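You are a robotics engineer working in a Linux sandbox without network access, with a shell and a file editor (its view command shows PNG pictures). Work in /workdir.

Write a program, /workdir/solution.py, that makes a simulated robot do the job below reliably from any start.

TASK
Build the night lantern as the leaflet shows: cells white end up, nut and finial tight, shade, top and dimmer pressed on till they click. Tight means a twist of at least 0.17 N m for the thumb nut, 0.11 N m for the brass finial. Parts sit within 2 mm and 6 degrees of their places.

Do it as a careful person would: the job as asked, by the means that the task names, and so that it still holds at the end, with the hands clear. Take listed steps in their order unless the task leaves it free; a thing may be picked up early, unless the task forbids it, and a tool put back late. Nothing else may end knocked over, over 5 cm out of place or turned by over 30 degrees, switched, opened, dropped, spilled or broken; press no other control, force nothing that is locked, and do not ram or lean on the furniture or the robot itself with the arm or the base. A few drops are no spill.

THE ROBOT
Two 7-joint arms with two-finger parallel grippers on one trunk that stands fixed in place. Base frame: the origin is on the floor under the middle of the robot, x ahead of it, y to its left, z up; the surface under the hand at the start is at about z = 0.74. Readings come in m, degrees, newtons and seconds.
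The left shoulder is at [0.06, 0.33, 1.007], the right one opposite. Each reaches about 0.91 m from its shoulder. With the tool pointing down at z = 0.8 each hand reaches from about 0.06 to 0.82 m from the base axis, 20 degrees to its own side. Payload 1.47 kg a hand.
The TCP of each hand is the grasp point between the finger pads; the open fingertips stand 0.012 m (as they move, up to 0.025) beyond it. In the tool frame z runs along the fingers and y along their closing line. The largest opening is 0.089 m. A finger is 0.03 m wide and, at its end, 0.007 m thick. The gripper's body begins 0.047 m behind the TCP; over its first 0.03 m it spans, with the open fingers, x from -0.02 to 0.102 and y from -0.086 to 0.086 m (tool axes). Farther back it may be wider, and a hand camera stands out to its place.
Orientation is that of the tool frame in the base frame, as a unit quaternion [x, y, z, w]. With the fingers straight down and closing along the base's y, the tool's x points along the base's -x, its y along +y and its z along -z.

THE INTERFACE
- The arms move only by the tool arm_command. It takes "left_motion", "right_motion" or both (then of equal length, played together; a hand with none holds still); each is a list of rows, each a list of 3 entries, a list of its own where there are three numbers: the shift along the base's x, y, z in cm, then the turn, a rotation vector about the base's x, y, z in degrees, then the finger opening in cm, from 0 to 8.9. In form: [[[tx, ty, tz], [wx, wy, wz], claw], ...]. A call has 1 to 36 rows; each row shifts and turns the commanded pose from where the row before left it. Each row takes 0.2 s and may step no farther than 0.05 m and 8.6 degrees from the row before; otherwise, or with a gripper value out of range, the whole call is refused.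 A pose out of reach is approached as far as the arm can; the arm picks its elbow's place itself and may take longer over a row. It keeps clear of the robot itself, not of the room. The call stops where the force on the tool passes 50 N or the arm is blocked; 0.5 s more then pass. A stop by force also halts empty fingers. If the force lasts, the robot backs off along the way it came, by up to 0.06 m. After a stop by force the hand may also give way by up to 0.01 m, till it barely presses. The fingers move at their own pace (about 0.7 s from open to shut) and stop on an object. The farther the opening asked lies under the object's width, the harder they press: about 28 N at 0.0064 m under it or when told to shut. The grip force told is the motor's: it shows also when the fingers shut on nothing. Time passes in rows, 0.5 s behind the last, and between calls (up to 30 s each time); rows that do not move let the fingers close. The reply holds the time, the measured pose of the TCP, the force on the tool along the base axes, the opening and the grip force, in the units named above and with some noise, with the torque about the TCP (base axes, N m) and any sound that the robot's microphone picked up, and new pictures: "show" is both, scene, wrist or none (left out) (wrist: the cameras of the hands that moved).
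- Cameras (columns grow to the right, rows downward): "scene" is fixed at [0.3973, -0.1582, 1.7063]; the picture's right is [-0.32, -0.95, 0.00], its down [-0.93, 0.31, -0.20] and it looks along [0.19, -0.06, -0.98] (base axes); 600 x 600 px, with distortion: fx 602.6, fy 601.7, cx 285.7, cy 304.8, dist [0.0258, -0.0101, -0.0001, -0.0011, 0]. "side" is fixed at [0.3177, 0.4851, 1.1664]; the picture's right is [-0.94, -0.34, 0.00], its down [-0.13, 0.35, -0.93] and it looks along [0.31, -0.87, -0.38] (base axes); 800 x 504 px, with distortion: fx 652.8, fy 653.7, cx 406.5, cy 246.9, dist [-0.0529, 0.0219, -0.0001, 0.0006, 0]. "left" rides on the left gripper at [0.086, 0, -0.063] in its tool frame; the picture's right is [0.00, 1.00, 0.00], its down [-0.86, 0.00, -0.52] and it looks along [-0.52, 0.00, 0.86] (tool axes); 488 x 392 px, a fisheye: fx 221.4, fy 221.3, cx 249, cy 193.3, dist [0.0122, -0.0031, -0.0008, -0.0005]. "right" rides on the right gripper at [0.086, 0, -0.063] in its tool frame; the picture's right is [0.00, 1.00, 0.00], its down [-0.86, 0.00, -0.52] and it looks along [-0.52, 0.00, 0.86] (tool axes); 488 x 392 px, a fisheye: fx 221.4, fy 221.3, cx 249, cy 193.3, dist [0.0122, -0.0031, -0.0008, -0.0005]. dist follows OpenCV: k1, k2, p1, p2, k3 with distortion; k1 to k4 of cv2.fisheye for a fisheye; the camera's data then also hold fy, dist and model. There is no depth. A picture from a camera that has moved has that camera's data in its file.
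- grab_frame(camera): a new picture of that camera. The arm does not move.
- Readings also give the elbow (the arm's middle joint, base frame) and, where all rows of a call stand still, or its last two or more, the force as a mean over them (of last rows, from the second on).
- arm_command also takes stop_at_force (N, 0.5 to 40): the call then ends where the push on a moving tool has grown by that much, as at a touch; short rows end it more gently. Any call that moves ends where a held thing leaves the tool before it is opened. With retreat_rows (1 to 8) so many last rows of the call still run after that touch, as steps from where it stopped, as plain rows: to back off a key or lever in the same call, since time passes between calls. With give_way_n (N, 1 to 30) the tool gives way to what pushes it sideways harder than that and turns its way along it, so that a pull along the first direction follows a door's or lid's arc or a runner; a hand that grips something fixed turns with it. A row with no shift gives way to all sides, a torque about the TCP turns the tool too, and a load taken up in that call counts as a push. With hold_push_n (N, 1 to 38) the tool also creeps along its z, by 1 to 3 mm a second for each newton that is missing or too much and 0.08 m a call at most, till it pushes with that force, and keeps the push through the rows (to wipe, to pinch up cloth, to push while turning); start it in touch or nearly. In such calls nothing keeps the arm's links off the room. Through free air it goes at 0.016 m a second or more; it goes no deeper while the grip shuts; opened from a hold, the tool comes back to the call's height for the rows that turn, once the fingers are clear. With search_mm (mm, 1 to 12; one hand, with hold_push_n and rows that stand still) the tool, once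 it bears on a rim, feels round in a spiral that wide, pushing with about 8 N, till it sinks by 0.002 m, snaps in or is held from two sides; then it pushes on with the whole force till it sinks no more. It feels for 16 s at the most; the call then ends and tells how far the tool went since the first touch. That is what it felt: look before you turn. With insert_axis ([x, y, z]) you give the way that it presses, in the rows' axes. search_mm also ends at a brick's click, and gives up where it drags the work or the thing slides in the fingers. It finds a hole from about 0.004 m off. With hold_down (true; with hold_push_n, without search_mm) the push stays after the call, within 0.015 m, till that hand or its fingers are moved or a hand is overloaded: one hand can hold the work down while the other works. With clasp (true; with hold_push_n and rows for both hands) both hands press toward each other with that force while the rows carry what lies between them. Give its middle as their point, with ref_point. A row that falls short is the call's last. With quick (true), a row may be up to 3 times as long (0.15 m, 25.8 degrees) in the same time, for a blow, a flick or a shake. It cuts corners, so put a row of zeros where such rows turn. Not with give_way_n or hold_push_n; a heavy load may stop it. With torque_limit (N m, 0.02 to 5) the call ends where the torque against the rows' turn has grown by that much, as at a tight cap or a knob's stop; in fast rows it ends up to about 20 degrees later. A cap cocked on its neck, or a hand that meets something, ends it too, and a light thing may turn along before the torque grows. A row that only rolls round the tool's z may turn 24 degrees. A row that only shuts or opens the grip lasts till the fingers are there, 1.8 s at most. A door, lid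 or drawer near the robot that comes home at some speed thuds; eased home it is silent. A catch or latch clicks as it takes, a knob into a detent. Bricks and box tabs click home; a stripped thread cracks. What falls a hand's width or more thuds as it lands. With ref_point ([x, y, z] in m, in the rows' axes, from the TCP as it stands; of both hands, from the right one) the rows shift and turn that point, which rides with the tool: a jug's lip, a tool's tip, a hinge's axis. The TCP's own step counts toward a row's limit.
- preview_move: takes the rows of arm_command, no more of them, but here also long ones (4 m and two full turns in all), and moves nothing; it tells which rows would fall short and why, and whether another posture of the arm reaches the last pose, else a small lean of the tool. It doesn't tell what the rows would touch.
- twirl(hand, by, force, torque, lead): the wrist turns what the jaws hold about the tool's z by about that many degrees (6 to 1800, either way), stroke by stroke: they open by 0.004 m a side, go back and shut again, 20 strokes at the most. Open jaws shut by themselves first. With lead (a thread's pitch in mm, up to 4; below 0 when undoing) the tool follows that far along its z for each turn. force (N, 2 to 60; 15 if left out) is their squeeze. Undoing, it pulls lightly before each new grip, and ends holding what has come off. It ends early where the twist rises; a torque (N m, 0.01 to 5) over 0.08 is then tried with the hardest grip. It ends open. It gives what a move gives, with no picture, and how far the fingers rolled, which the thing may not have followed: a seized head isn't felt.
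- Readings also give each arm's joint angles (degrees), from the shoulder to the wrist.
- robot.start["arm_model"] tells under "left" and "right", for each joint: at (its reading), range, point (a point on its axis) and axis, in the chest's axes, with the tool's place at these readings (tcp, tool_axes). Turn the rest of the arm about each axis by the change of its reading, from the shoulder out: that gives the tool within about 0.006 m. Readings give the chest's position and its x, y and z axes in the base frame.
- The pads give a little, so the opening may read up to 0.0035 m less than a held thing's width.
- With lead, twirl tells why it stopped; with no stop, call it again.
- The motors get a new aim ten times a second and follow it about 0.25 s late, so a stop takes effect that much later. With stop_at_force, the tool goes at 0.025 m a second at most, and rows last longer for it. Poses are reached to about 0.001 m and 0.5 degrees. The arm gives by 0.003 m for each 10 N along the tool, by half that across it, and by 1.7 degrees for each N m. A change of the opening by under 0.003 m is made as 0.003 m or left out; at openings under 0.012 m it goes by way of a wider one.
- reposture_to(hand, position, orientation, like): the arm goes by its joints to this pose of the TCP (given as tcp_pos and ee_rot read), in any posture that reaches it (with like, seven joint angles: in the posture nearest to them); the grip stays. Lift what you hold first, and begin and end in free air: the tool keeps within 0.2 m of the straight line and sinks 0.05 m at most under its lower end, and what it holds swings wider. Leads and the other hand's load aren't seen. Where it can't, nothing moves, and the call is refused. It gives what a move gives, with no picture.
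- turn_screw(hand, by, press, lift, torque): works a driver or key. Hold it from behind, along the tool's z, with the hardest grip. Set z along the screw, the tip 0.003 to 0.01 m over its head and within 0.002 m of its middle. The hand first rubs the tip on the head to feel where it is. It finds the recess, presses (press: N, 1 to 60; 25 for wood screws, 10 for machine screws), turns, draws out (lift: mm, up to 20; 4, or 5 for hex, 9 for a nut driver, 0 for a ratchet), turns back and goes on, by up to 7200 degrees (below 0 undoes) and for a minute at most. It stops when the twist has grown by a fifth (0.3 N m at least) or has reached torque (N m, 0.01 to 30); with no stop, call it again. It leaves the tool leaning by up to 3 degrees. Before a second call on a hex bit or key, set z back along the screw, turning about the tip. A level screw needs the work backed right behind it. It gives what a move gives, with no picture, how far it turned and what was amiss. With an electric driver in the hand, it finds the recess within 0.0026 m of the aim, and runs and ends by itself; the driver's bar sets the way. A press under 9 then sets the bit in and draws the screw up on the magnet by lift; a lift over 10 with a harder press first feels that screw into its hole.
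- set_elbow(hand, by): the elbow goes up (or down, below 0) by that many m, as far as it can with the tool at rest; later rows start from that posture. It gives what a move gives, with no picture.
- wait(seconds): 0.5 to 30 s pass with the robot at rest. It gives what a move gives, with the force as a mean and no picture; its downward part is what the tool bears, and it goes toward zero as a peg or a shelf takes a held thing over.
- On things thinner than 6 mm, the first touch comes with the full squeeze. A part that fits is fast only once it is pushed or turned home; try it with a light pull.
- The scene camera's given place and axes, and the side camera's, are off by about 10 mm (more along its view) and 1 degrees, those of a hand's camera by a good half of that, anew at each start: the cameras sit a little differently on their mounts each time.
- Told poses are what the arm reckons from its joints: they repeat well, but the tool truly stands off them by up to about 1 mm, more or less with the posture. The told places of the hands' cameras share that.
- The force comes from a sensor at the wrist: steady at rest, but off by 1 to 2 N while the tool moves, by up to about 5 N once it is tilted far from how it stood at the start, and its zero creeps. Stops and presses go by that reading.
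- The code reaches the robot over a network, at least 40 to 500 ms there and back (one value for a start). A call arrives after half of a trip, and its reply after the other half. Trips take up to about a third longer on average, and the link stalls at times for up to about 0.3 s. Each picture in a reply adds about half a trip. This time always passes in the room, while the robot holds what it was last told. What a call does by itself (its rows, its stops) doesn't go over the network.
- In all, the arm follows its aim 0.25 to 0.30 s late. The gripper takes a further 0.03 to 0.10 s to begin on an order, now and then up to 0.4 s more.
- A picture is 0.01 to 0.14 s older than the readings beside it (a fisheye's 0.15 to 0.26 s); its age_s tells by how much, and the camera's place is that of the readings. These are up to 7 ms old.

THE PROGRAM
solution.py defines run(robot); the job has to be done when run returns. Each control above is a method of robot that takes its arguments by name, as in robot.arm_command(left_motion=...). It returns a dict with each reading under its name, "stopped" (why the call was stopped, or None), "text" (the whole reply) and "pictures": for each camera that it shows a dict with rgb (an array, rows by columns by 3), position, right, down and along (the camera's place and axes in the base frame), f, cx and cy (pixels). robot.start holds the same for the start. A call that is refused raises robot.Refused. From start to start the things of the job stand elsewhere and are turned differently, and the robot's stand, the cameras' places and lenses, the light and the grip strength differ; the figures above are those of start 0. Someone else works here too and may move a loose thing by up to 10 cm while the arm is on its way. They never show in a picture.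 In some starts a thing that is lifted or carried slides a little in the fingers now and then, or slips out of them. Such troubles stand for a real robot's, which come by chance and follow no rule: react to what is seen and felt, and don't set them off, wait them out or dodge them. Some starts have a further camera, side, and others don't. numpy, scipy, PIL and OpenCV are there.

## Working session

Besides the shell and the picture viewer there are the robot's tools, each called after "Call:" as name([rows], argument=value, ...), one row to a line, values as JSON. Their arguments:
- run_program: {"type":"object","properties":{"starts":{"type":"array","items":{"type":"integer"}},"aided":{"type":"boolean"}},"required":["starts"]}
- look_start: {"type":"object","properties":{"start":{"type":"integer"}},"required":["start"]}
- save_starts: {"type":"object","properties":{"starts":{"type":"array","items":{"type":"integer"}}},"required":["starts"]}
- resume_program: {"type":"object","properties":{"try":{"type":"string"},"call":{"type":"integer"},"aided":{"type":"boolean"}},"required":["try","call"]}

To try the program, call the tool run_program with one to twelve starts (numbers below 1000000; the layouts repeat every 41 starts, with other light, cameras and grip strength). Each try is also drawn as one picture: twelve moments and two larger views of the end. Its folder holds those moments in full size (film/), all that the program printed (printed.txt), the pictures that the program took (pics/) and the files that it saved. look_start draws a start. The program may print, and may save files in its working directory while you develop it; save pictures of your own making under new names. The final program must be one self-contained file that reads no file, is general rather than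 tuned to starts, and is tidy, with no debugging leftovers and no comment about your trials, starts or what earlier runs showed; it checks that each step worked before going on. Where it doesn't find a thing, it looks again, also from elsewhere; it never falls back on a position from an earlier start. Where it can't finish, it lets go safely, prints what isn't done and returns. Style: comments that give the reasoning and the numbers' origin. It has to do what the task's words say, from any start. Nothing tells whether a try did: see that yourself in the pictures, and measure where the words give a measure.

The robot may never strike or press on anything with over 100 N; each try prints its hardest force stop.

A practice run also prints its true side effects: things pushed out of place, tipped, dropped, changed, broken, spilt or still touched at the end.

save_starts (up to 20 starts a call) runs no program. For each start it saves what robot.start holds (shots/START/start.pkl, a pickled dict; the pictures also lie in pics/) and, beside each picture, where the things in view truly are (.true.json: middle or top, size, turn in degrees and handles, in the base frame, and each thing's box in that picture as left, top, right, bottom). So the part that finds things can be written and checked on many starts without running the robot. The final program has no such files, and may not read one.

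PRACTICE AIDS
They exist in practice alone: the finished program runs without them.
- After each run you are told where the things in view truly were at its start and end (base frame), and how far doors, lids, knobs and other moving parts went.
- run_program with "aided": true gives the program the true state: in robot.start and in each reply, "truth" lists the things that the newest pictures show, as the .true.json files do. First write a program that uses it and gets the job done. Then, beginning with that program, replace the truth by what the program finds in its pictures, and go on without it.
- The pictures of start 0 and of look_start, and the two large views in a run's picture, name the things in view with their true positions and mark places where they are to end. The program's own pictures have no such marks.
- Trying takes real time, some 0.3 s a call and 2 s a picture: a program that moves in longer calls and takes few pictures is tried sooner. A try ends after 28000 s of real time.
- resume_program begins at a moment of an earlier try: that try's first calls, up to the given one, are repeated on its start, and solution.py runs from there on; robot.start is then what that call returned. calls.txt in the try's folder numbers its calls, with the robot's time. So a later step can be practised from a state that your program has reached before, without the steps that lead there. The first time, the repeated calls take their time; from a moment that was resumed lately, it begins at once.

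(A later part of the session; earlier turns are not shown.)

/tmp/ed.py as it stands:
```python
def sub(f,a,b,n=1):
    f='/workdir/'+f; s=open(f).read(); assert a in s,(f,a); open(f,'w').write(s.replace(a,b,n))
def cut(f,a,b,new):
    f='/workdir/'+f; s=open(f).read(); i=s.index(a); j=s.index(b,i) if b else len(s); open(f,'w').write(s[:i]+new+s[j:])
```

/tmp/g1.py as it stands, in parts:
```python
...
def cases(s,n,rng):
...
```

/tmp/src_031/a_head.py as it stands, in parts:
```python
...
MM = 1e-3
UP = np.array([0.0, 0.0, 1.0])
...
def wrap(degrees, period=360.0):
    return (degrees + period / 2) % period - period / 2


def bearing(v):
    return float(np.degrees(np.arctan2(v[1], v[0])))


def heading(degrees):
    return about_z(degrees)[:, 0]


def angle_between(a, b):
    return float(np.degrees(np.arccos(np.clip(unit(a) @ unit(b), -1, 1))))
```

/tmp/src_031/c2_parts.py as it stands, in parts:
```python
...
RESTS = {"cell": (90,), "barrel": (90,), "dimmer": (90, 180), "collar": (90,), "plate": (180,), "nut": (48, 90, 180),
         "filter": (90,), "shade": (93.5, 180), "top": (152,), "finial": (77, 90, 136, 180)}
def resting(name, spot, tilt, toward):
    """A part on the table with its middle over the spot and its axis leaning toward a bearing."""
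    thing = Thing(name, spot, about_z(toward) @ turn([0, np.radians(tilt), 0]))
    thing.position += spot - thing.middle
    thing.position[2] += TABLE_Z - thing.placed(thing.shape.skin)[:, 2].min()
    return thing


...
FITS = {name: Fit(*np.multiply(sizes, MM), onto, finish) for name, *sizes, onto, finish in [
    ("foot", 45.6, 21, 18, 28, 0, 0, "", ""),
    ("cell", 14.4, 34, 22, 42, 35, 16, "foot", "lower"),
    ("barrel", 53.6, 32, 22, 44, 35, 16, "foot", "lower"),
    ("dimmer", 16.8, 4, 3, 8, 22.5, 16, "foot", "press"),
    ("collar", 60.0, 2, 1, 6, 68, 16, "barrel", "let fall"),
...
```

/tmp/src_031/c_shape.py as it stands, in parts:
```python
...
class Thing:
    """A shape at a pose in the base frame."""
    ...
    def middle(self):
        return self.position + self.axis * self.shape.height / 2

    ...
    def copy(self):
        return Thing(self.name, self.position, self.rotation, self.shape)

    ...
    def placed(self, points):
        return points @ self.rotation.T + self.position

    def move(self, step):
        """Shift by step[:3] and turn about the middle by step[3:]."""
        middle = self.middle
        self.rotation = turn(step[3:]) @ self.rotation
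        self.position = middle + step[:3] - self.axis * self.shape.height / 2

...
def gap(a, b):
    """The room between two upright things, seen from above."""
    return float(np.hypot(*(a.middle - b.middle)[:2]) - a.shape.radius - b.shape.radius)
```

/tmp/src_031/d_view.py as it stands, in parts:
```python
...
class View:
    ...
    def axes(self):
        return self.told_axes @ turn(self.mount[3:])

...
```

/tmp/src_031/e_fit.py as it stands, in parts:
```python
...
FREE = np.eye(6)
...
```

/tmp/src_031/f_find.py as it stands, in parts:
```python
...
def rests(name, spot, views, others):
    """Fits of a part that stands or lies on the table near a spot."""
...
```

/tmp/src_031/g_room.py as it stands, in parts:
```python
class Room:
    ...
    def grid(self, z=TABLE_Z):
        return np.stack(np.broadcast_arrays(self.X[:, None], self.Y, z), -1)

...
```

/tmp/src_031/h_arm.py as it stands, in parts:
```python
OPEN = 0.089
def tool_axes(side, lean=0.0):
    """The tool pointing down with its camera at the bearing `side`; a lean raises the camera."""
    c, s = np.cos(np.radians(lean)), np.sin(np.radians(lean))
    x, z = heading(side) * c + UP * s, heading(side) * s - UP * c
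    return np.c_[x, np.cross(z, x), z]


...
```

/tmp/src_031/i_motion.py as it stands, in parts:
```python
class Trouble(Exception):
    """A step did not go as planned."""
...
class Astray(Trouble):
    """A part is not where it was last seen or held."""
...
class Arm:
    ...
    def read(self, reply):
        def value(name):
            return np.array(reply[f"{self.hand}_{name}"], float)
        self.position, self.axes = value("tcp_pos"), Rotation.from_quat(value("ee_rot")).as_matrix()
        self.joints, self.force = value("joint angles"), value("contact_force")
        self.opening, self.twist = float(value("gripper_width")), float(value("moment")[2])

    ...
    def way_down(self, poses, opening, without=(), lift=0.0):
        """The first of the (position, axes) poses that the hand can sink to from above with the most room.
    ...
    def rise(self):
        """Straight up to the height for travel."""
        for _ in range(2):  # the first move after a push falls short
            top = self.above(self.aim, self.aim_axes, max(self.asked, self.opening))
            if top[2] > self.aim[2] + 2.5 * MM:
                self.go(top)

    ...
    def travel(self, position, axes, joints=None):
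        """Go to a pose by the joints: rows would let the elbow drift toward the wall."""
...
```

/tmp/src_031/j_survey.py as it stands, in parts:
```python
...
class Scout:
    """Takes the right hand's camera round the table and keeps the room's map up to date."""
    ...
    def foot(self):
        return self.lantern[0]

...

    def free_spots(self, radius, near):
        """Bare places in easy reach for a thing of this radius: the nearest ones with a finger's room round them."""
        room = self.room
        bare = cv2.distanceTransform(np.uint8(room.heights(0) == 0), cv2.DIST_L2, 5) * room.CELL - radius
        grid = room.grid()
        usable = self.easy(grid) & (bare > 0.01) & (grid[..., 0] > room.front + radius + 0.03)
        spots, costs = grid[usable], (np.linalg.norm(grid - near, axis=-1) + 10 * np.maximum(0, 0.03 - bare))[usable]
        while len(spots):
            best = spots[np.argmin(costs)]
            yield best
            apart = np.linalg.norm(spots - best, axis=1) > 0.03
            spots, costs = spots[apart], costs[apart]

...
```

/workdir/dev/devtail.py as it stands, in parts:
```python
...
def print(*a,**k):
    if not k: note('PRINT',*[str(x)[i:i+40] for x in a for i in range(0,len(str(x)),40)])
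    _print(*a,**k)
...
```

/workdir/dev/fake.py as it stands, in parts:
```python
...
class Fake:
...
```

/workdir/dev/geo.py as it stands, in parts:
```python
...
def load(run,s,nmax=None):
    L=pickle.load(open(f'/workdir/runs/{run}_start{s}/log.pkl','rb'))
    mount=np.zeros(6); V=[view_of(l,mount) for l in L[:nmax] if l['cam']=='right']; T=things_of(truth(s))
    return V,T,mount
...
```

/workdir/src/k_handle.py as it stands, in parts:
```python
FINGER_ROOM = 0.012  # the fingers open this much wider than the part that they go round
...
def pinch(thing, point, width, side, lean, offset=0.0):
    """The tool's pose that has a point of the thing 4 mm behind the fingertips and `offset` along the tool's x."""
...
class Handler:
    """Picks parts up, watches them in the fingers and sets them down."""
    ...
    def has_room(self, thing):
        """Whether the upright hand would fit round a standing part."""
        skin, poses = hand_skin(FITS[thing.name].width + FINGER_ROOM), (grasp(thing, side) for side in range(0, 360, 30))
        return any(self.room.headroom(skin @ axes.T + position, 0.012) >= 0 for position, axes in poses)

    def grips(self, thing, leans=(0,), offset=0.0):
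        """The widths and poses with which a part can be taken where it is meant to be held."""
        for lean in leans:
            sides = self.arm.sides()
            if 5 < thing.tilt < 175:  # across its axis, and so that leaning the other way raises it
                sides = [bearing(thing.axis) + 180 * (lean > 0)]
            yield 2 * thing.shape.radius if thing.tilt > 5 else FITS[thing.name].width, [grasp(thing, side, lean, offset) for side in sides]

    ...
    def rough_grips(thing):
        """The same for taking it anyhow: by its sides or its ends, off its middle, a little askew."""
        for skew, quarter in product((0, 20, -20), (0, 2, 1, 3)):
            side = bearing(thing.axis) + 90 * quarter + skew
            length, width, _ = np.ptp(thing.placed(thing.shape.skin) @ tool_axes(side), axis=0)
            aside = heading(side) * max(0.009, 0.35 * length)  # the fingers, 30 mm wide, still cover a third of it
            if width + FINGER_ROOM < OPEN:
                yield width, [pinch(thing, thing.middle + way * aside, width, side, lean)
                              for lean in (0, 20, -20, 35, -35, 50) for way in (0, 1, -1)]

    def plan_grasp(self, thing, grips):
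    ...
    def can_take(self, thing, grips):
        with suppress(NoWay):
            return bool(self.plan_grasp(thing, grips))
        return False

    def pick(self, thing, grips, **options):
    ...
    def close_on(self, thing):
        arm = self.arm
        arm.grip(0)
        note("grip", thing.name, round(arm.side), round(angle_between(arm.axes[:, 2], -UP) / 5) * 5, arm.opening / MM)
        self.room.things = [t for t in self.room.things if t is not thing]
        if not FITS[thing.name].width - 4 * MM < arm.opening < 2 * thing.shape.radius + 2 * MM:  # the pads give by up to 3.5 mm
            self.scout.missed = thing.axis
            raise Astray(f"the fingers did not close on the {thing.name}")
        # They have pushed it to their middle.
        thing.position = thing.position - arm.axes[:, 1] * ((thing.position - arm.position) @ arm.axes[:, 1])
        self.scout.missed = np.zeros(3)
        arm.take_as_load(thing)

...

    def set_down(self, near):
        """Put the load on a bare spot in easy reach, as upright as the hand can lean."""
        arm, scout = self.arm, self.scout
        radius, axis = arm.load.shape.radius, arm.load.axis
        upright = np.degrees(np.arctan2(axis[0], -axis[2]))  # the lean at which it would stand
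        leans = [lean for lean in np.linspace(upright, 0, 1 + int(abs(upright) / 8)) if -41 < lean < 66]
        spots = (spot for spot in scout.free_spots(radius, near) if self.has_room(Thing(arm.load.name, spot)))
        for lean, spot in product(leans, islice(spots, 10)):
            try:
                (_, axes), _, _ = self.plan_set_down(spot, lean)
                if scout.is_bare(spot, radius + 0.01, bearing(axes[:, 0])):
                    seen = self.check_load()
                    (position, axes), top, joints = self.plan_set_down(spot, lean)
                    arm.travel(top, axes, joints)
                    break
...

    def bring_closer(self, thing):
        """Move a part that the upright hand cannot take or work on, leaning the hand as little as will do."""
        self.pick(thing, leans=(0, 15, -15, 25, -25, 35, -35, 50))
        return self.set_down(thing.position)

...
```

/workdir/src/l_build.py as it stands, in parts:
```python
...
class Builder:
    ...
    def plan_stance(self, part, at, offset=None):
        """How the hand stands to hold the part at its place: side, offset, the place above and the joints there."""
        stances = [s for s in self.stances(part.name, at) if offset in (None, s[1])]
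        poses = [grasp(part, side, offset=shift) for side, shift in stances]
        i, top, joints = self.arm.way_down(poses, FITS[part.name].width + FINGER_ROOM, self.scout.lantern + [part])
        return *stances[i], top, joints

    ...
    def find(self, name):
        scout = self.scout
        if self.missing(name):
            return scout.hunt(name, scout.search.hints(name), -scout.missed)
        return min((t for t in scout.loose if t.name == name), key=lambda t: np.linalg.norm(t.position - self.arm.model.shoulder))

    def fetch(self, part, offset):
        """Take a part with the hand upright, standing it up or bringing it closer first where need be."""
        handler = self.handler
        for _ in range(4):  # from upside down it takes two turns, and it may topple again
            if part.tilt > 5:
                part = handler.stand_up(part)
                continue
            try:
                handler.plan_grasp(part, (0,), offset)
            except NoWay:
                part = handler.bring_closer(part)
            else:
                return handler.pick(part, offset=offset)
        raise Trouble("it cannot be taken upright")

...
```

```bash
cd /workdir; export OMP_NUM_THREADS=1 OPENBLAS_NUM_THREADS=1; cat > /tmp/e2.py <<'E'
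exec(open('/tmp/ed.py').read())
sub('src/k_handle.py','''            aside = heading(side) * max(0.009, 0.35 * length)  # the fingers, 30 mm wide, still cover a third of it
            if width + FINGER_ROOM < OPEN:
                yield width, [pinch(thing, thing.middle + way * aside, width, side, lean)
                              for lean in (0, 20, -20, 35, -35, 50) for way in (0, 1, -1)]
''','''            if width + FINGER_ROOM < OPEN:  # 8 mm from its end, or with its middle 6 mm within the fingers' edge
                yield width, [pinch(thing, thing.middle + way * max(length / 2 - 0.008, 0 if lean else 0.009), width, side, lean)
                              for lean in (0, 20, -20, 35, -35, 50) for way in np.outer([0, 1, -1], heading(side))]
''')
sub('src/k_handle.py','''        if not FITS[thing.name].width - 4 * MM < arm.opening < 2 * thing.shape.radius + 2 * MM:  # the pads give by up to 3.5 mm
            self.scout.missed = thing.axis
            raise Astray(f"the fingers did not close on the {thing.name}")
        # They have pushed it to their middle.
''','''        # The fingers have turned a fallen part square to them, and pushed it to their middle.
        if 5 < thing.tilt < 175:
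            thing.move(FREE[5] * np.radians(wrap(arm.side - bearing(thing.axis), 90)))
        across = np.ptp(thing.placed(thing.shape.skin) @ arm.axes[:, 1])
        if not min(across, FITS[thing.name].width) - 4 * MM < arm.opening < across + 2 * MM:  # the pads give by up to 3.5 mm
            self.scout.missed = thing.axis
            raise Astray(f"the fingers did not close on the {thing.name}")
''')
sub('src/k_handle.py','''        thing.position = thing.position - arm.axes[:, 1] * ((thing.position - arm.position) @ arm.axes[:, 1])
''','''        thing.position = thing.position - arm.axes[:, 1] * ((thing.middle - arm.position) @ arm.axes[:, 1])
''')
sub('src/k_handle.py','''    def set_down(self, near):
        """Put the load on a bare spot in easy reach, as upright as the hand can lean."""
        arm, scout = self.arm, self.scout
        radius, axis = arm.load.shape.radius, arm.load.axis
        upright = np.degrees(np.arctan2(axis[0], -axis[2]))  # the lean at which it would stand
        leans = [lean for lean in np.linspace(upright, 0, 1 + int(abs(upright) / 8)) if -41 < lean < 66]
''','''    def set_down(self, near, leans=None):
        """Put the load on a bare spot in easy reach, at a given lean or else as upright as the hand can lean."""
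        arm, scout = self.arm, self.scout
        radius, axis = arm.load.bound if leans else arm.load.shape.radius, arm.load.axis
        upright = np.degrees(np.arctan2(axis[0], -axis[2]))  # the lean at which it would stand
        leans = leans or [lean for lean in np.linspace(upright, 0, 1 + int(abs(upright) / 8)) if -41 < lean < 66]
''')
cut('src/k_handle.py','    def bring_closer',None,'''    def move(self, thing, leans):
        """Put a part on a better spot. One that is hemmed in is taken anyhow and put down as it lay."""
        if self.can_take(thing, self.grips(thing, leans)):
            self.pick(thing, self.grips, leans=leans)
            return self.set_down(thing.position)
        self.pick(thing, self.rough_grips)
        return self.set_down(thing.position, [np.degrees(np.arcsin(self.arm.axes[2, 0]))])

    def bring_closer(self, thing):
        """Move a part that the upright hand cannot take or work on, leaning the hand as little as will do."""
        return self.move(thing, (0, 15, -15, 25, -25, 35, -35, 50))

    def stand_up(self, thing):
        """Take a fallen part with the hand leaning one way, and put it down leaning the other."""
        return self.move(thing, (-35, 60, -25, 50, -15, 35, 0, 15))
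''')
cut('src/l_build.py','        for _ in range(4):  # from upside','        raise Trouble("it cannot be taken upright")','''        for _ in range(5):  # from upside down it takes two turns; it may be hemmed in, and it may topple again
            if part.tilt > 5:
                part = handler.stand_up(part)
            elif not handler.can_take(part, handler.grips(part, offset=offset)):
                part = handler.bring_closer(part)
            else:
                return handler.pick(part, handler.grips, offset=offset)
''')
sub('src/l_build.py','''        i, top, joints = self.arm.way_down(poses, FITS[part.name].width + FINGER_ROOM, self.scout.lantern + [part])
''','''        on_lantern = [t for t in self.room.things if gap(t, self.scout.foot) < 0 and (t in self.scout.lantern or t.name == part.name)]
        i, top, joints = self.arm.way_down(poses, FITS[part.name].width + FINGER_ROOM, on_lantern)
''')
E
python3 /tmp/e2.py; sed -n 95,175p src/k_handle.py
```

```text
        across = np.ptp(thing.placed(thing.shape.skin) @ arm.axes[:, 1])
        if not min(across, FITS[thing.name].width) - 4 * MM < arm.opening < across + 2 * MM:  # the pads give by up to 3.5 mm
            self.scout.missed = thing.axis
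            raise Astray(f"the fingers did not close on the {thing.name}")
        thing.position = thing.position - arm.axes[:, 1] * ((thing.middle - arm.position) @ arm.axes[:, 1])
        self.scout.missed = np.zeros(3)
        arm.take_as_load(thing)

    def check_load(self):
        """Look whether the load is held as it should be, and take a slide along the fingers into its pose."""
        arm, view = self.arm, self.arm.look()
        slide, contrast = shift_along(arm.carried(), view, arm.axes[:, 2], self.room.things)
        if abs(slide) > 1.5 * MM:  # the fit's own scatter
            arm.load.position[2] += slide
        return contrast > 0.07  # the black dimmer gives 0.12 and more, a part that is held askew 0.03

    def let_go(self):
        """Open the fingers and return the part where it was held."""
        arm = self.arm
        if arm.force[2] > 2:  # or the hand would spring down
            arm.rows(still=5, hold_push_n=1)
        thing, arm.load = arm.carried(), None
        arm.grip(arm.load_width + RELEASE)
        arm.aim, arm.aim_axes = arm.position, arm.axes
        self.room.things.append(thing)
        return thing

    def set_down(self, near, leans=None):
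        """Put the load on a bare spot in easy reach, at a given lean or else as upright as the hand can lean."""
        arm, scout = self.arm, self.scout
        radius, axis = arm.load.bound if leans else arm.load.shape.radius, arm.load.axis
        upright = np.degrees(np.arctan2(axis[0], -axis[2]))  # the lean at which it would stand
        leans = leans or [lean for lean in np.linspace(upright, 0, 1 + int(abs(upright) / 8)) if -41 < lean < 66]
        spots = (spot for spot in scout.free_spots(radius, near) if self.has_room(Thing(arm.load.name, spot)))
        for lean, spot in product(leans, islice(spots, 10)):
            try:
                (_, axes), _, _ = self.plan_set_down(spot, lean)
                if scout.is_bare(spot, radius + 0.01, bearing(axes[:, 0])):
                    seen = self.check_load()
                    (position, axes), top, joints = self.plan_set_down(spot, lean)
                    arm.travel(top, axes, joints)
                    break
            except NoWay:
                continue
        else:
            raise NoWay(f"no place to set the {arm.load.name} down")
        if not arm.move(position + UP * 0.004, stop_at_force=3)["stopped"]:
            arm.move(position - UP * 0.016, step=1.5 * MM, stop_at_force=3)
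        thing = self.let_go()
        fall = thing.position[2] - TABLE_Z
        note("set down", thing.name, lean, thing.tilt, fall / MM)
        settled = thing.name == "foot" or seen and thing.name not in scout.fallen and thing.tilt < 5 and fall < 5 * MM
        if settled:
            thing.position[2], thing.rotation = TABLE_Z, about_z(bearing(thing.rotation[:, 0]))
        if thing.name == "foot":
            scout.lantern = [thing]
        arm.rise()
        if thing.name == "foot":
            scout.measure_foot()
        if settled:
            return thing
        self.room.things.remove(thing)
        return scout.hunt(thing.name, [np.r_[thing.middle[:2], TABLE_Z]], thing.axis)

    def plan_set_down(self, spot, lean):
        """The pose in which the load, or a leaning finger first, is about to touch the table, and the way to it."""
        arm, axes = self.arm, tool_axes(0, lean)
        lowest = (arm.skin(arm.load_width) @ axes[2]).min()
        if (arm.load.placed(arm.load.shape.skin) @ axes[2]).min() - lowest > 0.018:
            raise NoWay("it would fall too far")
        poses = []
        for side in arm.sides():
            axes = tool_axes(side, lean)
            poses.append((np.r_[(spot - axes @ arm.load.middle)[:2], TABLE_Z + MM - lowest], axes))
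        i, top, joints = arm.way_down(poses, arm.load_width + RELEASE)
        return poses[i], top, joints

    def move(self, thing, leans):
        """Put a part on a better spot. One that is hemmed in is taken anyhow and put down as it lay."""
        if self.can_take(thing, self.grips(thing, leans)):
            self.pick(thing, self.grips, leans=leans)
```

```bash
cd /workdir; export OMP_NUM_THREADS=1 OPENBLAS_NUM_THREADS=1; cat > /tmp/g3.py <<'E'
import sys; sys.path.insert(0,'/tmp')
from g1 import *
import fake
fake.events=[]; fake.strokes=[]
_co=Handler.close_on
def close_on(self,thing):
    arm=self.arm; u=thing.copy()
    if 5<u.tilt<175: u.move(FREE[5]*np.radians(wrap(arm.side-bearing(u.axis),90)))
    w=np.ptp(u.placed(u.shape.skin)@arm.axes[:,1]); arm.robot.width=w
    _co(self,thing)
Handler.close_on=close_on
_ac=Fake.arm_command
def ac(self,right_motion=None,**k):
    r=_ac(self,right_motion,**k)
    if right_motion and right_motion[-1][2]==0: r['right_gripper_width']=self.state['right_gripper_width']=self.width
    return r
Fake.arm_command=ac
def hunt(self,name,spots,axis):
    tilt=angle_between(axis,UP); rests=np.array((0,)+RESTS[name]); best=rests[np.argmin(np.abs(rests-tilt)*np.where(rests==0,1.6,1))]
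    t=resting(name,spots[0],best,bearing(axis)); self.room.things.append(t); return t
Scout.hunt=hunt
rng=np.random.default_rng(int(sys.argv[1])); C=collections.Counter()
for s in sys.argv[2:]:
    for b,t in cases(int(s),25,rng):
        h=b.handler; b.scout.fallen.add(t.name); b.arm.robot.width=0.02; hist=[]; b.arm.load=None; b.arm.asked=0.05; b.arm.rise()
        b.arm.travel(np.array([0.45,-0.2,1.0]),tool_axes(0))
        start=(t.name,round(t.tilt),(t.middle*1000).round())
        try:
            for i in range(6):
                if t.tilt<5: break
                hist.append('P' if h.can_take(t,h.grips(t,(-35, 60, -25, 50, -15, 35, 0, 15))) else 'r')
                t=h.stand_up(t); hist.append(round(t.tilt))
            else: hist.append('LOOP')
        except Trouble as e: hist.append(str(e))
        key=''.join(str(x) for x in hist if isinstance(x,str)); C[key]+=1
        if key not in('P','rP','PP','rPP'): print(s,start,hist,flush=True)
print(sorted(C.items(),key=str))
E
(timeout 560 python3 /tmp/g3.py 1 0 1 2 3 > /tmp/g1a.txt 2>&1 &); timeout 560 python3 /tmp/g3.py 2 7 8 9 10 > /tmp/g1b.txt 2>&1; sleep 10; cat /tmp/g1a.txt /tmp/g1b.txt
```

```text
0 ('top', 152, array([ 718., -300.,  753.])) ['r', 152, 'P', 152, 'P', 152, 'P', 152, 'P', 152, 'P', 152, 'LOOP']
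0 ('top', 152, array([ 698., -271.,  753.])) ['r', 152, 'P', 152, 'P', 152, 'P', 152, 'P', 152, 'P', 152, 'LOOP']
0 ('plate', 180, array([ 555., -154.,  747.])) ['P', 180, 'P', 180, 'P', 180, 'P', 180, 'P', 180, 'P', 180, 'LOOP']
0 ('top', 152, array([ 739., -289.,  753.])) ['P', 152, 'P', 152, 'P', 152, 'P', 152, 'P', 152, 'P', 152, 'LOOP']
0 ('top', 152, array([ 799., -327.,  753.])) ['r', 152, 'r', 152, 'r', 152, 'P', 152, 'P', 152, 'P', 152, 'LOOP']
1 ('cell', 90, array([280., 157., 747.])) ['r', 90, 'r', 90, 'P', 0]
1 ('plate', 180, array([ 678., -102.,  747.])) ['P', 180, 'P', 180, 'P', 180, 'P', 180, 'P', 180, 'P', 180, 'LOOP']
1 ('top', 152, array([ 752., -423.,  753.])) ['r', 152, 'P', 152, 'P', 152, 'P', 152, 'P', 152, 'P', 152, 'LOOP']
1 ('top', 152, array([ 725., -376.,  753.])) ['P', 152, 'P', 152, 'P', 152, 'P', 152, 'P', 152, 'P', 152, 'LOOP']
2 ('top', 152, array([ 731., -399.,  753.])) ['P', 152, 'P', 152, 'P', 152, 'P', 152, 'P', 152, 'P', 152, 'LOOP']
2 ('plate', 180, array([ 575., -177.,  747.])) ['P', 180, 'P', 180, 'P', 180, 'P', 180, 'P', 180, 'P', 180, 'LOOP']
2 ('top', 152, array([ 736., -382.,  753.])) ['P', 152, 'P', 152, 'P', 152, 'P', 152, 'P', 152, 'P', 152, 'LOOP']
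2 ('plate', 180, array([617., -42., 747.])) ['P', 180, 'P', 180, 'P', 180, 'P', 180, 'P', 180, 'P', 180, 'LOOP']
2 ('shade', 93, array([ 747., -193.,  765.])) ['r', 93, 'r', 93, 'P', 0]
3 ('top', 152, array([ 676., -333.,  753.])) ['P', 152, 'P', 152, 'P', 152, 'P', 152, 'P', 152, 'P', 152, 'LOOP']
3 ('plate', 180, array([ 551., -221.,  747.])) ['P', 180, 'P', 180, 'P', 180, 'P', 180, 'P', 180, 'P', 180, 'LOOP']
7 ('top', 152, array([ 607., -461.,  753.])) ['P', 152, 'P', 152, 'P', 152, 'P', 152, 'P', 152, 'P', 152, 'LOOP']
7 ('plate', 180, array([ 628., -269.,  747.])) ['P', 180, 'P', 180, 'P', 180, 'P', 180, 'P', 180, 'P', 180, 'LOOP']
7 ('plate', 180, array([ 651., -243.,  747.])) ['P', 180, 'P', 180, 'P', 180, 'P', 180, 'P', 180, 'P', 180, 'LOOP']
7 ('plate', 180, array([ 575., -267.,  747.])) ['P', 180, 'P', 180, 'P', 180, 'P', 180, 'P', 180, 'P', 180, 'LOOP']
8 ('top', 152, array([ 554., -327.,  753.])) ['P', 152, 'P', 152, 'P', 152, 'P', 152, 'P', 152, 'P', 152, 'LOOP']
8 ('plate', 180, array([ 620., -141.,  747.])) ['P', 180, 'P', 180, 'P', 180, 'P', 180, 'P', 180, 'P', 180, 'LOOP']
8 ('filter', 90, array([ 344., -257.,  759.])) ['r', 90, 'r', 90, 'r', 90, 'r', 90, 'r', 90, 'r', 90, 'LOOP']
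8 ('cell', 90, array([ 654., -230.,  747.])) ['P', 90, 'r', 90, 'P', 0]
8 ('plate', 180, array([ 602., -136.,  747.])) ['P', 180, 'P', 180, 'P', 180, 'P', 180, 'P', 180, 'P', 180, 'LOOP']
8 ('top', 152, array([ 534., -251.,  753.])) ['P', 152, 'P', 152, 'P', 152, 'P', 152, 'P', 152, 'P', 152, 'LOOP']
9 ('plate', 180, array([487.,   0., 747.])) ['P', 180, 'P', 180, 'P', 180, 'P', 180, 'P', 180, 'P', 180, 'LOOP']
9 ('dimmer', 180, array([ 523., -166.,  747.])) ['P', 90, 'P', 90, 'P', 90, 'P', 0]
9 ('top', 152, array([ 505., -445.,  753.])) ['P', 152, 'P', 152, 'P', 152, 'P', 152, 'P', 152, 'P', 152, 'LOOP']
9 ('plate', 180, array([508., -16., 747.])) ['P', 180, 'P', 180, 'P', 180, 'P', 180, 'P', 180, 'P', 180, 'LOOP']
9 ('top', 152, array([ 535., -476.,  753.])) ['r', 152, 'P', 152, 'P', 152, 'P', 152, 'P', 152, 'P', 152, 'LOOP']
10 ('dimmer', 90, array([ 636., -240.,  748.])) ['r', 90, 'r', 90, 'P', 0]
10 ('plate', 180, array([696., 101., 747.])) ['P', 180, 'P', 180, 'P', 180, 'P', 180, 'P', 180, 'P', 180, 'LOOP']
10 ('top', 152, array([ 602., -413.,  753.])) ['P', 152, 'P', 152, 'P', 152, 'P', 152, 'P', 152, 'P', 152, 'LOOP']
10 ('cell', 90, array([ 447., -242.,  747.])) ['r', 'the hand cannot get at the cell']
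10 ('top', 152, array([ 609., -303.,  753.])) ['P', 152, 'P', 152, 'P', 152, 'P', 152, 'P', 152, 'P', 152, 'LOOP']
10 ('plate', 180, array([651.,  85., 747.])) ['P', 180, 'P', 180, 'P', 180, 'P', 180, 'P', 180, 'P', 180, 'LOOP']
10 ('dimmer', 90, array([ 564., -210.,  748.])) ['r', 'the hand cannot get at the dimmer']
10 ('dimmer', 90, array([ 510., -207.,  748.])) ['P', 90, 'P', 90, 'P', 90, 'P', 90, 'P', 90, 'P', 90, 'LOOP']
[('P', 46), ('PP', 14), ('PPPP', 1), ('PPPPPPLOOP', 16), ('PrP', 1), ('rP', 16), ('rPP', 1), ('rPPPPPLOOP', 1), ('rrP', 1), ('rrrrrrLOOP', 1), ('rthe hand cannot get at the cell', 1), ('rthe hand cannot get at the dimmer', 1)]
```

```bash
cd /workdir; export OMP_NUM_THREADS=1 OPENBLAS_NUM_THREADS=1; python3 - <<'E'
exec(open('/tmp/ed.py').read())
sub('src/k_handle.py','with its middle 6 mm within','with its middle 4 mm within')
sub('src/k_handle.py','0 if lean else 0.009','0 if lean else 0.011')
s=open('/tmp/g3.py').read()
s=s.replace("best=rests[np.argmin(np.abs(rests-tilt)*np.where(rests==0,1.6,1))]","best=rests[np.argmin(np.abs(rests-tilt)*np.where(rests==0,0.8 if name in('plate','top') else 1.6,1))]; hist.append((round(tilt),*(spots[0][:2]*1000).round().astype(int).tolist(),round(bearing(axis))))")
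s=s.replace("if key not in('P','rP','PP','rPP'): print(s,start,hist,flush=True)","if key not in('P','rP','PP','rPP') or t.name in('plate','top'): print(s,start,b.scout.foot.position,hist,flush=True)")
open('/tmp/g3.py','w').write(s)
E
(timeout 560 python3 /tmp/g3.py 1 0 1 2 3 > /tmp/g1a.txt 2>&1 &); timeout 560 python3 /tmp/g3.py 2 7 8 9 10 > /tmp/g1b.txt 2>&1; sleep 5; cat /tmp/g1a.txt /tmp/g1b.txt | cut -c1-330
```

```text
0 ('top', 152, array([ 718., -300.,  753.])) [ 0.61 -0.27  0.74] ['r', (152, 686, -180, 180), 152, 'P', (73, 688, -184, -30), 0]
0 ('top', 152, array([ 698., -271.,  753.])) [ 0.61 -0.27  0.74] ['r', (152, 686, -180, 60), 152, 'P', (73, 686, -184, -30), 0]
0 ('plate', 180, array([ 555., -154.,  747.])) [ 0.61 -0.27  0.74] ['P', (81, 556, -154, -30), 0]
0 ('top', 152, array([ 739., -289.,  753.])) [ 0.61 -0.27  0.74] ['P', (59, 688, -186, -30), 0]
0 ('top', 152, array([ 799., -327.,  753.])) [ 0.61 -0.27  0.74] ['r', (152, 686, -180, -120), 152, 'r', (152, 686, -176, -120), 152, 'r', (152, 684, -170, -120), 152, 'P', (97, 684, -168, -75), 152, 'P', (73, 682, -162, -30), 0]
1 ('cell', 90, array([280., 157., 747.])) [ 0.57 -0.22  0.74] ['r', (90, 258, 104, 30), 90, 'r', (90, 258, 92, 30), 90, 'P', (17, 238, 80, 30), 0]
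1 ('plate', 180, array([ 678., -102.,  747.])) [ 0.57 -0.22  0.74] ['P', (81, 652, -76, 105), 0]
1 ('top', 152, array([ 752., -423.,  753.])) [ 0.57 -0.22  0.74] ['r', (152, 666, -308, 165), 152, 'P', (73, 668, -306, 30), 0]
1 ('top', 152, array([ 725., -376.,  753.])) [ 0.57 -0.22  0.74] ['P', (59, 666, -308, 15), 0]
2 ('top', 152, array([ 731., -399.,  753.])) [ 0.68 -0.23  0.74] ['P', (59, 608, -358, -30), 0]
2 ('plate', 180, array([ 575., -177.,  747.])) [ 0.68 -0.23  0.74] ['P', (81, 578, -176, -90), 0]
2 ('top', 152, array([ 736., -382.,  753.])) [ 0.68 -0.23  0.74] ['P', (88, 632, -338, 15), 152, 'P', (88, 626, -340, 15), 152, 'P', (73, 620, -342, 15), 0]
2 ('plate', 180, array([617., -42., 747.])) [ 0.68 -0.23  0.74] ['P', (81, 618, -42, -45), 0]
2 ('shade', 93, array([ 747., -193.,  765.])) [ 0.68 -0.23  0.74] ['r', (93, 666, -112, -75), 93, 'r', (93, 658, -90, -75), 93, 'P', (34, 648, -66, -60), 0]
3 ('top', 152, array([ 676., -333.,  753.])) [ 0.52 -0.31  0.74] ['P', (73, 668, -306, -75), 0]
3 ('plate', 180, array([ 551., -221.,  747.])) [ 0.52 -0.31  0.74] ['P', (81, 554, -200, -15), 0]
3 ('plate', 180, array([ 566., -154.,  747.])) [ 0.52 -0.31  0.74] ['P', (81, 566, -154, 15), 0]
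7 ('top', 152, array([ 607., -461.,  753.])) [ 0.53 -0.18  0.74] ['P', (88, 566, -390, -135), 152, 'P', (68, 570, -386, -135), 0]
7 ('plate', 180, array([ 628., -269.,  747.])) [ 0.53 -0.18  0.74] ['P', (81, 676, -250, -75), 0]
7 ('plate', 180, array([ 651., -243.,  747.])) [ 0.53 -0.18  0.74] ['P', (81, 646, -214, -75), 0]
7 ('plate', 180, array([ 575., -267.,  747.])) [ 0.53 -0.18  0.74] ['P', (81, 656, -242, -75), 0]
8 ('top', 152, array([ 554., -327.,  753.])) [ 0.46 -0.16  0.74] ['P', (59, 548, -330, 30), 0]
8 ('plate', 180, array([ 620., -141.,  747.])) [ 0.46 -0.16  0.74] ['P', (81, 620, -142, -45), 0]
8 ('filter', 90, array([ 344., -257.,  759.])) [ 0.46 -0.16  0.74] ['r', (90, 378, -252, 90), 90, 'r', (90, 378, -252, 90), 90, 'r', (90, 378, -252, 90), 90, 'r', (90, 378, -252, 90), 90, 'r', (90, 378, -252, 90), 90, 'r', (90, 378, -252, 90), 90, 'LOOP']
8 ('cell', 90, array([ 654., -230.,  747.])) [ 0.46 -0.16  0.74] ['P', (42, 644, -230, 15), 90, 'r', (90, 664, -210, 0), 90, 'P', (25, 644, -210, -45), 0]
8 ('plate', 180, array([ 602., -136.,  747.])) [ 0.46 -0.16  0.74] ['P', (81, 602, -136, -45), 0]
8 ('top', 152, array([ 534., -251.,  753.])) [ 0.46 -0.16  0.74] ['P', (59, 528, -248, 60), 0]
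9 ('plate', 180, array([487.,   0., 747.])) [ 0.57 -0.21  0.74] ['P', (81, 486, 0, 0), 0]
9 ('dimmer', 180, array([ 523., -166.,  747.])) [ 0.57 -0.21  0.74] ['P', (132, 506, -142, -45), 90, 'P', (42, 500, -136, -45), 90, 'P', (42, 494, -130, -45), 90, 'P', (25, 488, -124, -45), 0]
9 ('top', 152, array([ 505., -445.,  753.])) [ 0.57 -0.21  0.74] ['P', (59, 500, -412, 15), 0]
9 ('plate', 180, array([508., -16., 747.])) [ 0.57 -0.21  0.74] ['P', (81, 508, -16, 0), 0]
9 ('top', 152, array([ 535., -476.,  753.])) [ 0.57 -0.21  0.74] ['r', (152, 532, -412, -135), 152, 'P', (73, 536, -408, -135), 0]
10 ('plate', 180, array([696., 101., 747.])) [ 0.57 -0.14  0.74] ['P', (81, 594, 32, -15), 0]
10 ('top', 152, array([ 602., -413.,  753.])) [ 0.57 -0.14  0.74] ['P', (59, 600, -362, 15), 0]
10 ('cell', 90, array([ 447., -242.,  747.])) [ 0.57 -0.14  0.74] ['r', 'the hand cannot get at the cell']
10 ('top', 152, array([ 609., -303.,  753.])) [ 0.57 -0.14  0.74] ['P', (59, 614, -306, -30), 0]
10 ('plate', 180, array([651.,  85., 747.])) [ 0.57 -0.14  0.74] ['P', (81, 588, 40, -15), 0]
10 ('dimmer', 90, array([ 510., -207.,  748.])) [ 0.57 -0.14  0.74] ['P', (42, 506, -216, 60), 90, 'P', (42, 506, -218, 60), 90, 'P', (42, 506, -218, 60), 90, 'P', (42, 506, -218, 60), 90, 'P', (42, 506, -218, 60), 90, 'P', (42, 506, -218, 60), 90, 'LOOP']
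[('P', 60), ('PP', 15), ('PPPP', 1), ('PPPPPPLOOP', 1), ('PrP', 1), ('rP', 18), ('rPP', 2), ('rrrrrrLOOP', 1), ('rthe hand cannot get at the cell', 1)]
```

```bash
cd /workdir; export OMP_NUM_THREADS=1 OPENBLAS_NUM_THREADS=1; python3 - <<'E'
exec(open('/tmp/ed.py').read())
sub('src/j_survey.py','''    def free_spots(self, radius, near):
        """Bare places in easy reach for a thing of this radius: the nearest ones with a finger's room round them."""
''','''    def free_spots(self, radius, near, roomy=False):
        """Bare places in easy reach for a thing of this radius: the nearest ones with a finger's room round them.

        Roomy ones also let the hand lean any way: they lie off the lantern and in the middle of the arm's reach."""
''')
sub('src/j_survey.py','''        spots, costs = grid[usable], (np.linalg.norm(grid - near, axis=-1) + 10 * np.maximum(0, 0.03 - bare))[usable]
''','''        spots, costs = grid[usable], (np.linalg.norm(grid - near, axis=-1) + 10 * np.maximum(0, 0.03 - bare))[usable]
        if roomy:
            apart, reach = (np.linalg.norm((spots - place)[:, :2], axis=1) for place in (self.foot.position, self.arm.model.shoulder))
            costs += 3 * (np.maximum(0, 0.17 - apart) + np.maximum(0, np.abs(reach - 0.5) - 0.07))
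''')
sub('src/k_handle.py','''        spots = (spot for spot in scout.free_spots(radius, near) if self.has_room(Thing(arm.load.name, spot)))
''','''        spots = scout.free_spots(radius, near, roomy=arm.load.name in scout.fallen - {"foot"})
        spots = (spot for spot in spots if self.has_room(Thing(arm.load.name, spot)))
''')
s=open('/tmp/g3.py').read()
s=s.replace(" or t.name in('plate','top'): print",": print")
open('/tmp/g3.py','w').write(s)
E
(timeout 560 python3 /tmp/g3.py 1 0 1 2 3 4 5 > /tmp/g1a.txt 2>&1 &); timeout 560 python3 /tmp/g3.py 2 7 8 9 10 11 12 > /tmp/g1b.txt 2>&1; sleep 5; cat /tmp/g1a.txt /tmp/g1b.txt | cut -c1-330
```

```text
1 ('cell', 90, array([280., 157., 747.])) [ 0.57 -0.22  0.74] ['r', (90, 258, 104, 30), 90, 'r', (90, 258, 92, 30), 90, 'P', (17, 238, 80, 30), 0]
2 ('cell', 90, array([ 639., -182.,  747.])) [ 0.68 -0.23  0.74] ['r', (90, 578, -72, -135), 90, 'r', (90, 578, -72, -135), 90, 'r', (90, 578, -72, -135), 90, 'r', (90, 578, -72, -135), 90, 'r', (90, 578, -72, -135), 90, 'r', (90, 578, -72, -135), 90, 'LOOP']
5 ('dimmer', 180, array([ 576., -249.,  747.])) [ 0.57 -0.16  0.74] ['P', (81, 544, -282, -45), 90, 'r', (90, 558, -334, -75), 90, 'P', (17, 556, -334, -135), 0]
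7 ('nut', 180, array([ 647., -335.,  748.])) [ 0.53 -0.18  0.74] ['P', (81, 542, -406, 15), 90, 'P', (25, 534, -408, 15), 48, 'P', (0, 528, -410, 160), 0]
10 ('dimmer', 90, array([ 636., -240.,  748.])) [ 0.57 -0.14  0.74] ['r', (90, 606, -310, 90), 90, 'r', (90, 606, -318, 90), 90, 'P', (25, 606, -326, 15), 0]
10 ('cell', 90, array([ 447., -242.,  747.])) [ 0.57 -0.14  0.74] ['r', 'the hand cannot get at the cell']
11 ('dimmer', 90, array([ 699., -213.,  748.])) [ 0.6  -0.11  0.74] ['r', (90, 592, -276, 30), 90, 'r', (90, 586, -280, 30), 90, 'P', (25, 580, -314, -60), 0]
12 ('filter', 90, array([ 840., -508.,  759.])) [ 0.54 -0.26  0.74] ['r', 'the hand cannot get at the filter']
[('P', 94), ('PP', 23), ('PPP', 1), ('rP', 28), ('rrP', 2), ('rthe hand cannot get at the cell', 1), ('rthe hand cannot get at the filter', 1)]
```

```bash
cd /workdir; export OMP_NUM_THREADS=1 OPENBLAS_NUM_THREADS=1; python3 - <<'E'
exec(open('/tmp/ed.py').read())
sub('src/l_build.py','''        return min((t for t in scout.loose if t.name == name), key=lambda t: np.linalg.norm(t.position - self.arm.model.shoulder))
''','''        return min((t for t in scout.loose if t.name == name),  # one that has fallen on the lantern is in the way there
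                   key=lambda t: (gap(t, scout.foot) > 0, np.linalg.norm(t.position - self.arm.model.shoulder)))
''')
E
python3 dev/fake.py 0 17 6 2>&1 | tail -5; python3 dev/build.py l dev/x9.py dev/logger.py dev/devtail.py
```

```text
0 left [] calls 416 t 714 cpu 23.3 strokes 14 ['cell lean 15']
17 left [] calls 445 t 774 cpu 27.2 strokes 14 ['cell lean 25', 'collar lean 15', 'shade lean 15']
6 left [] calls 441 t 759 cpu 24.5 strokes 16 ['foot lean 15']
2196 lines
```

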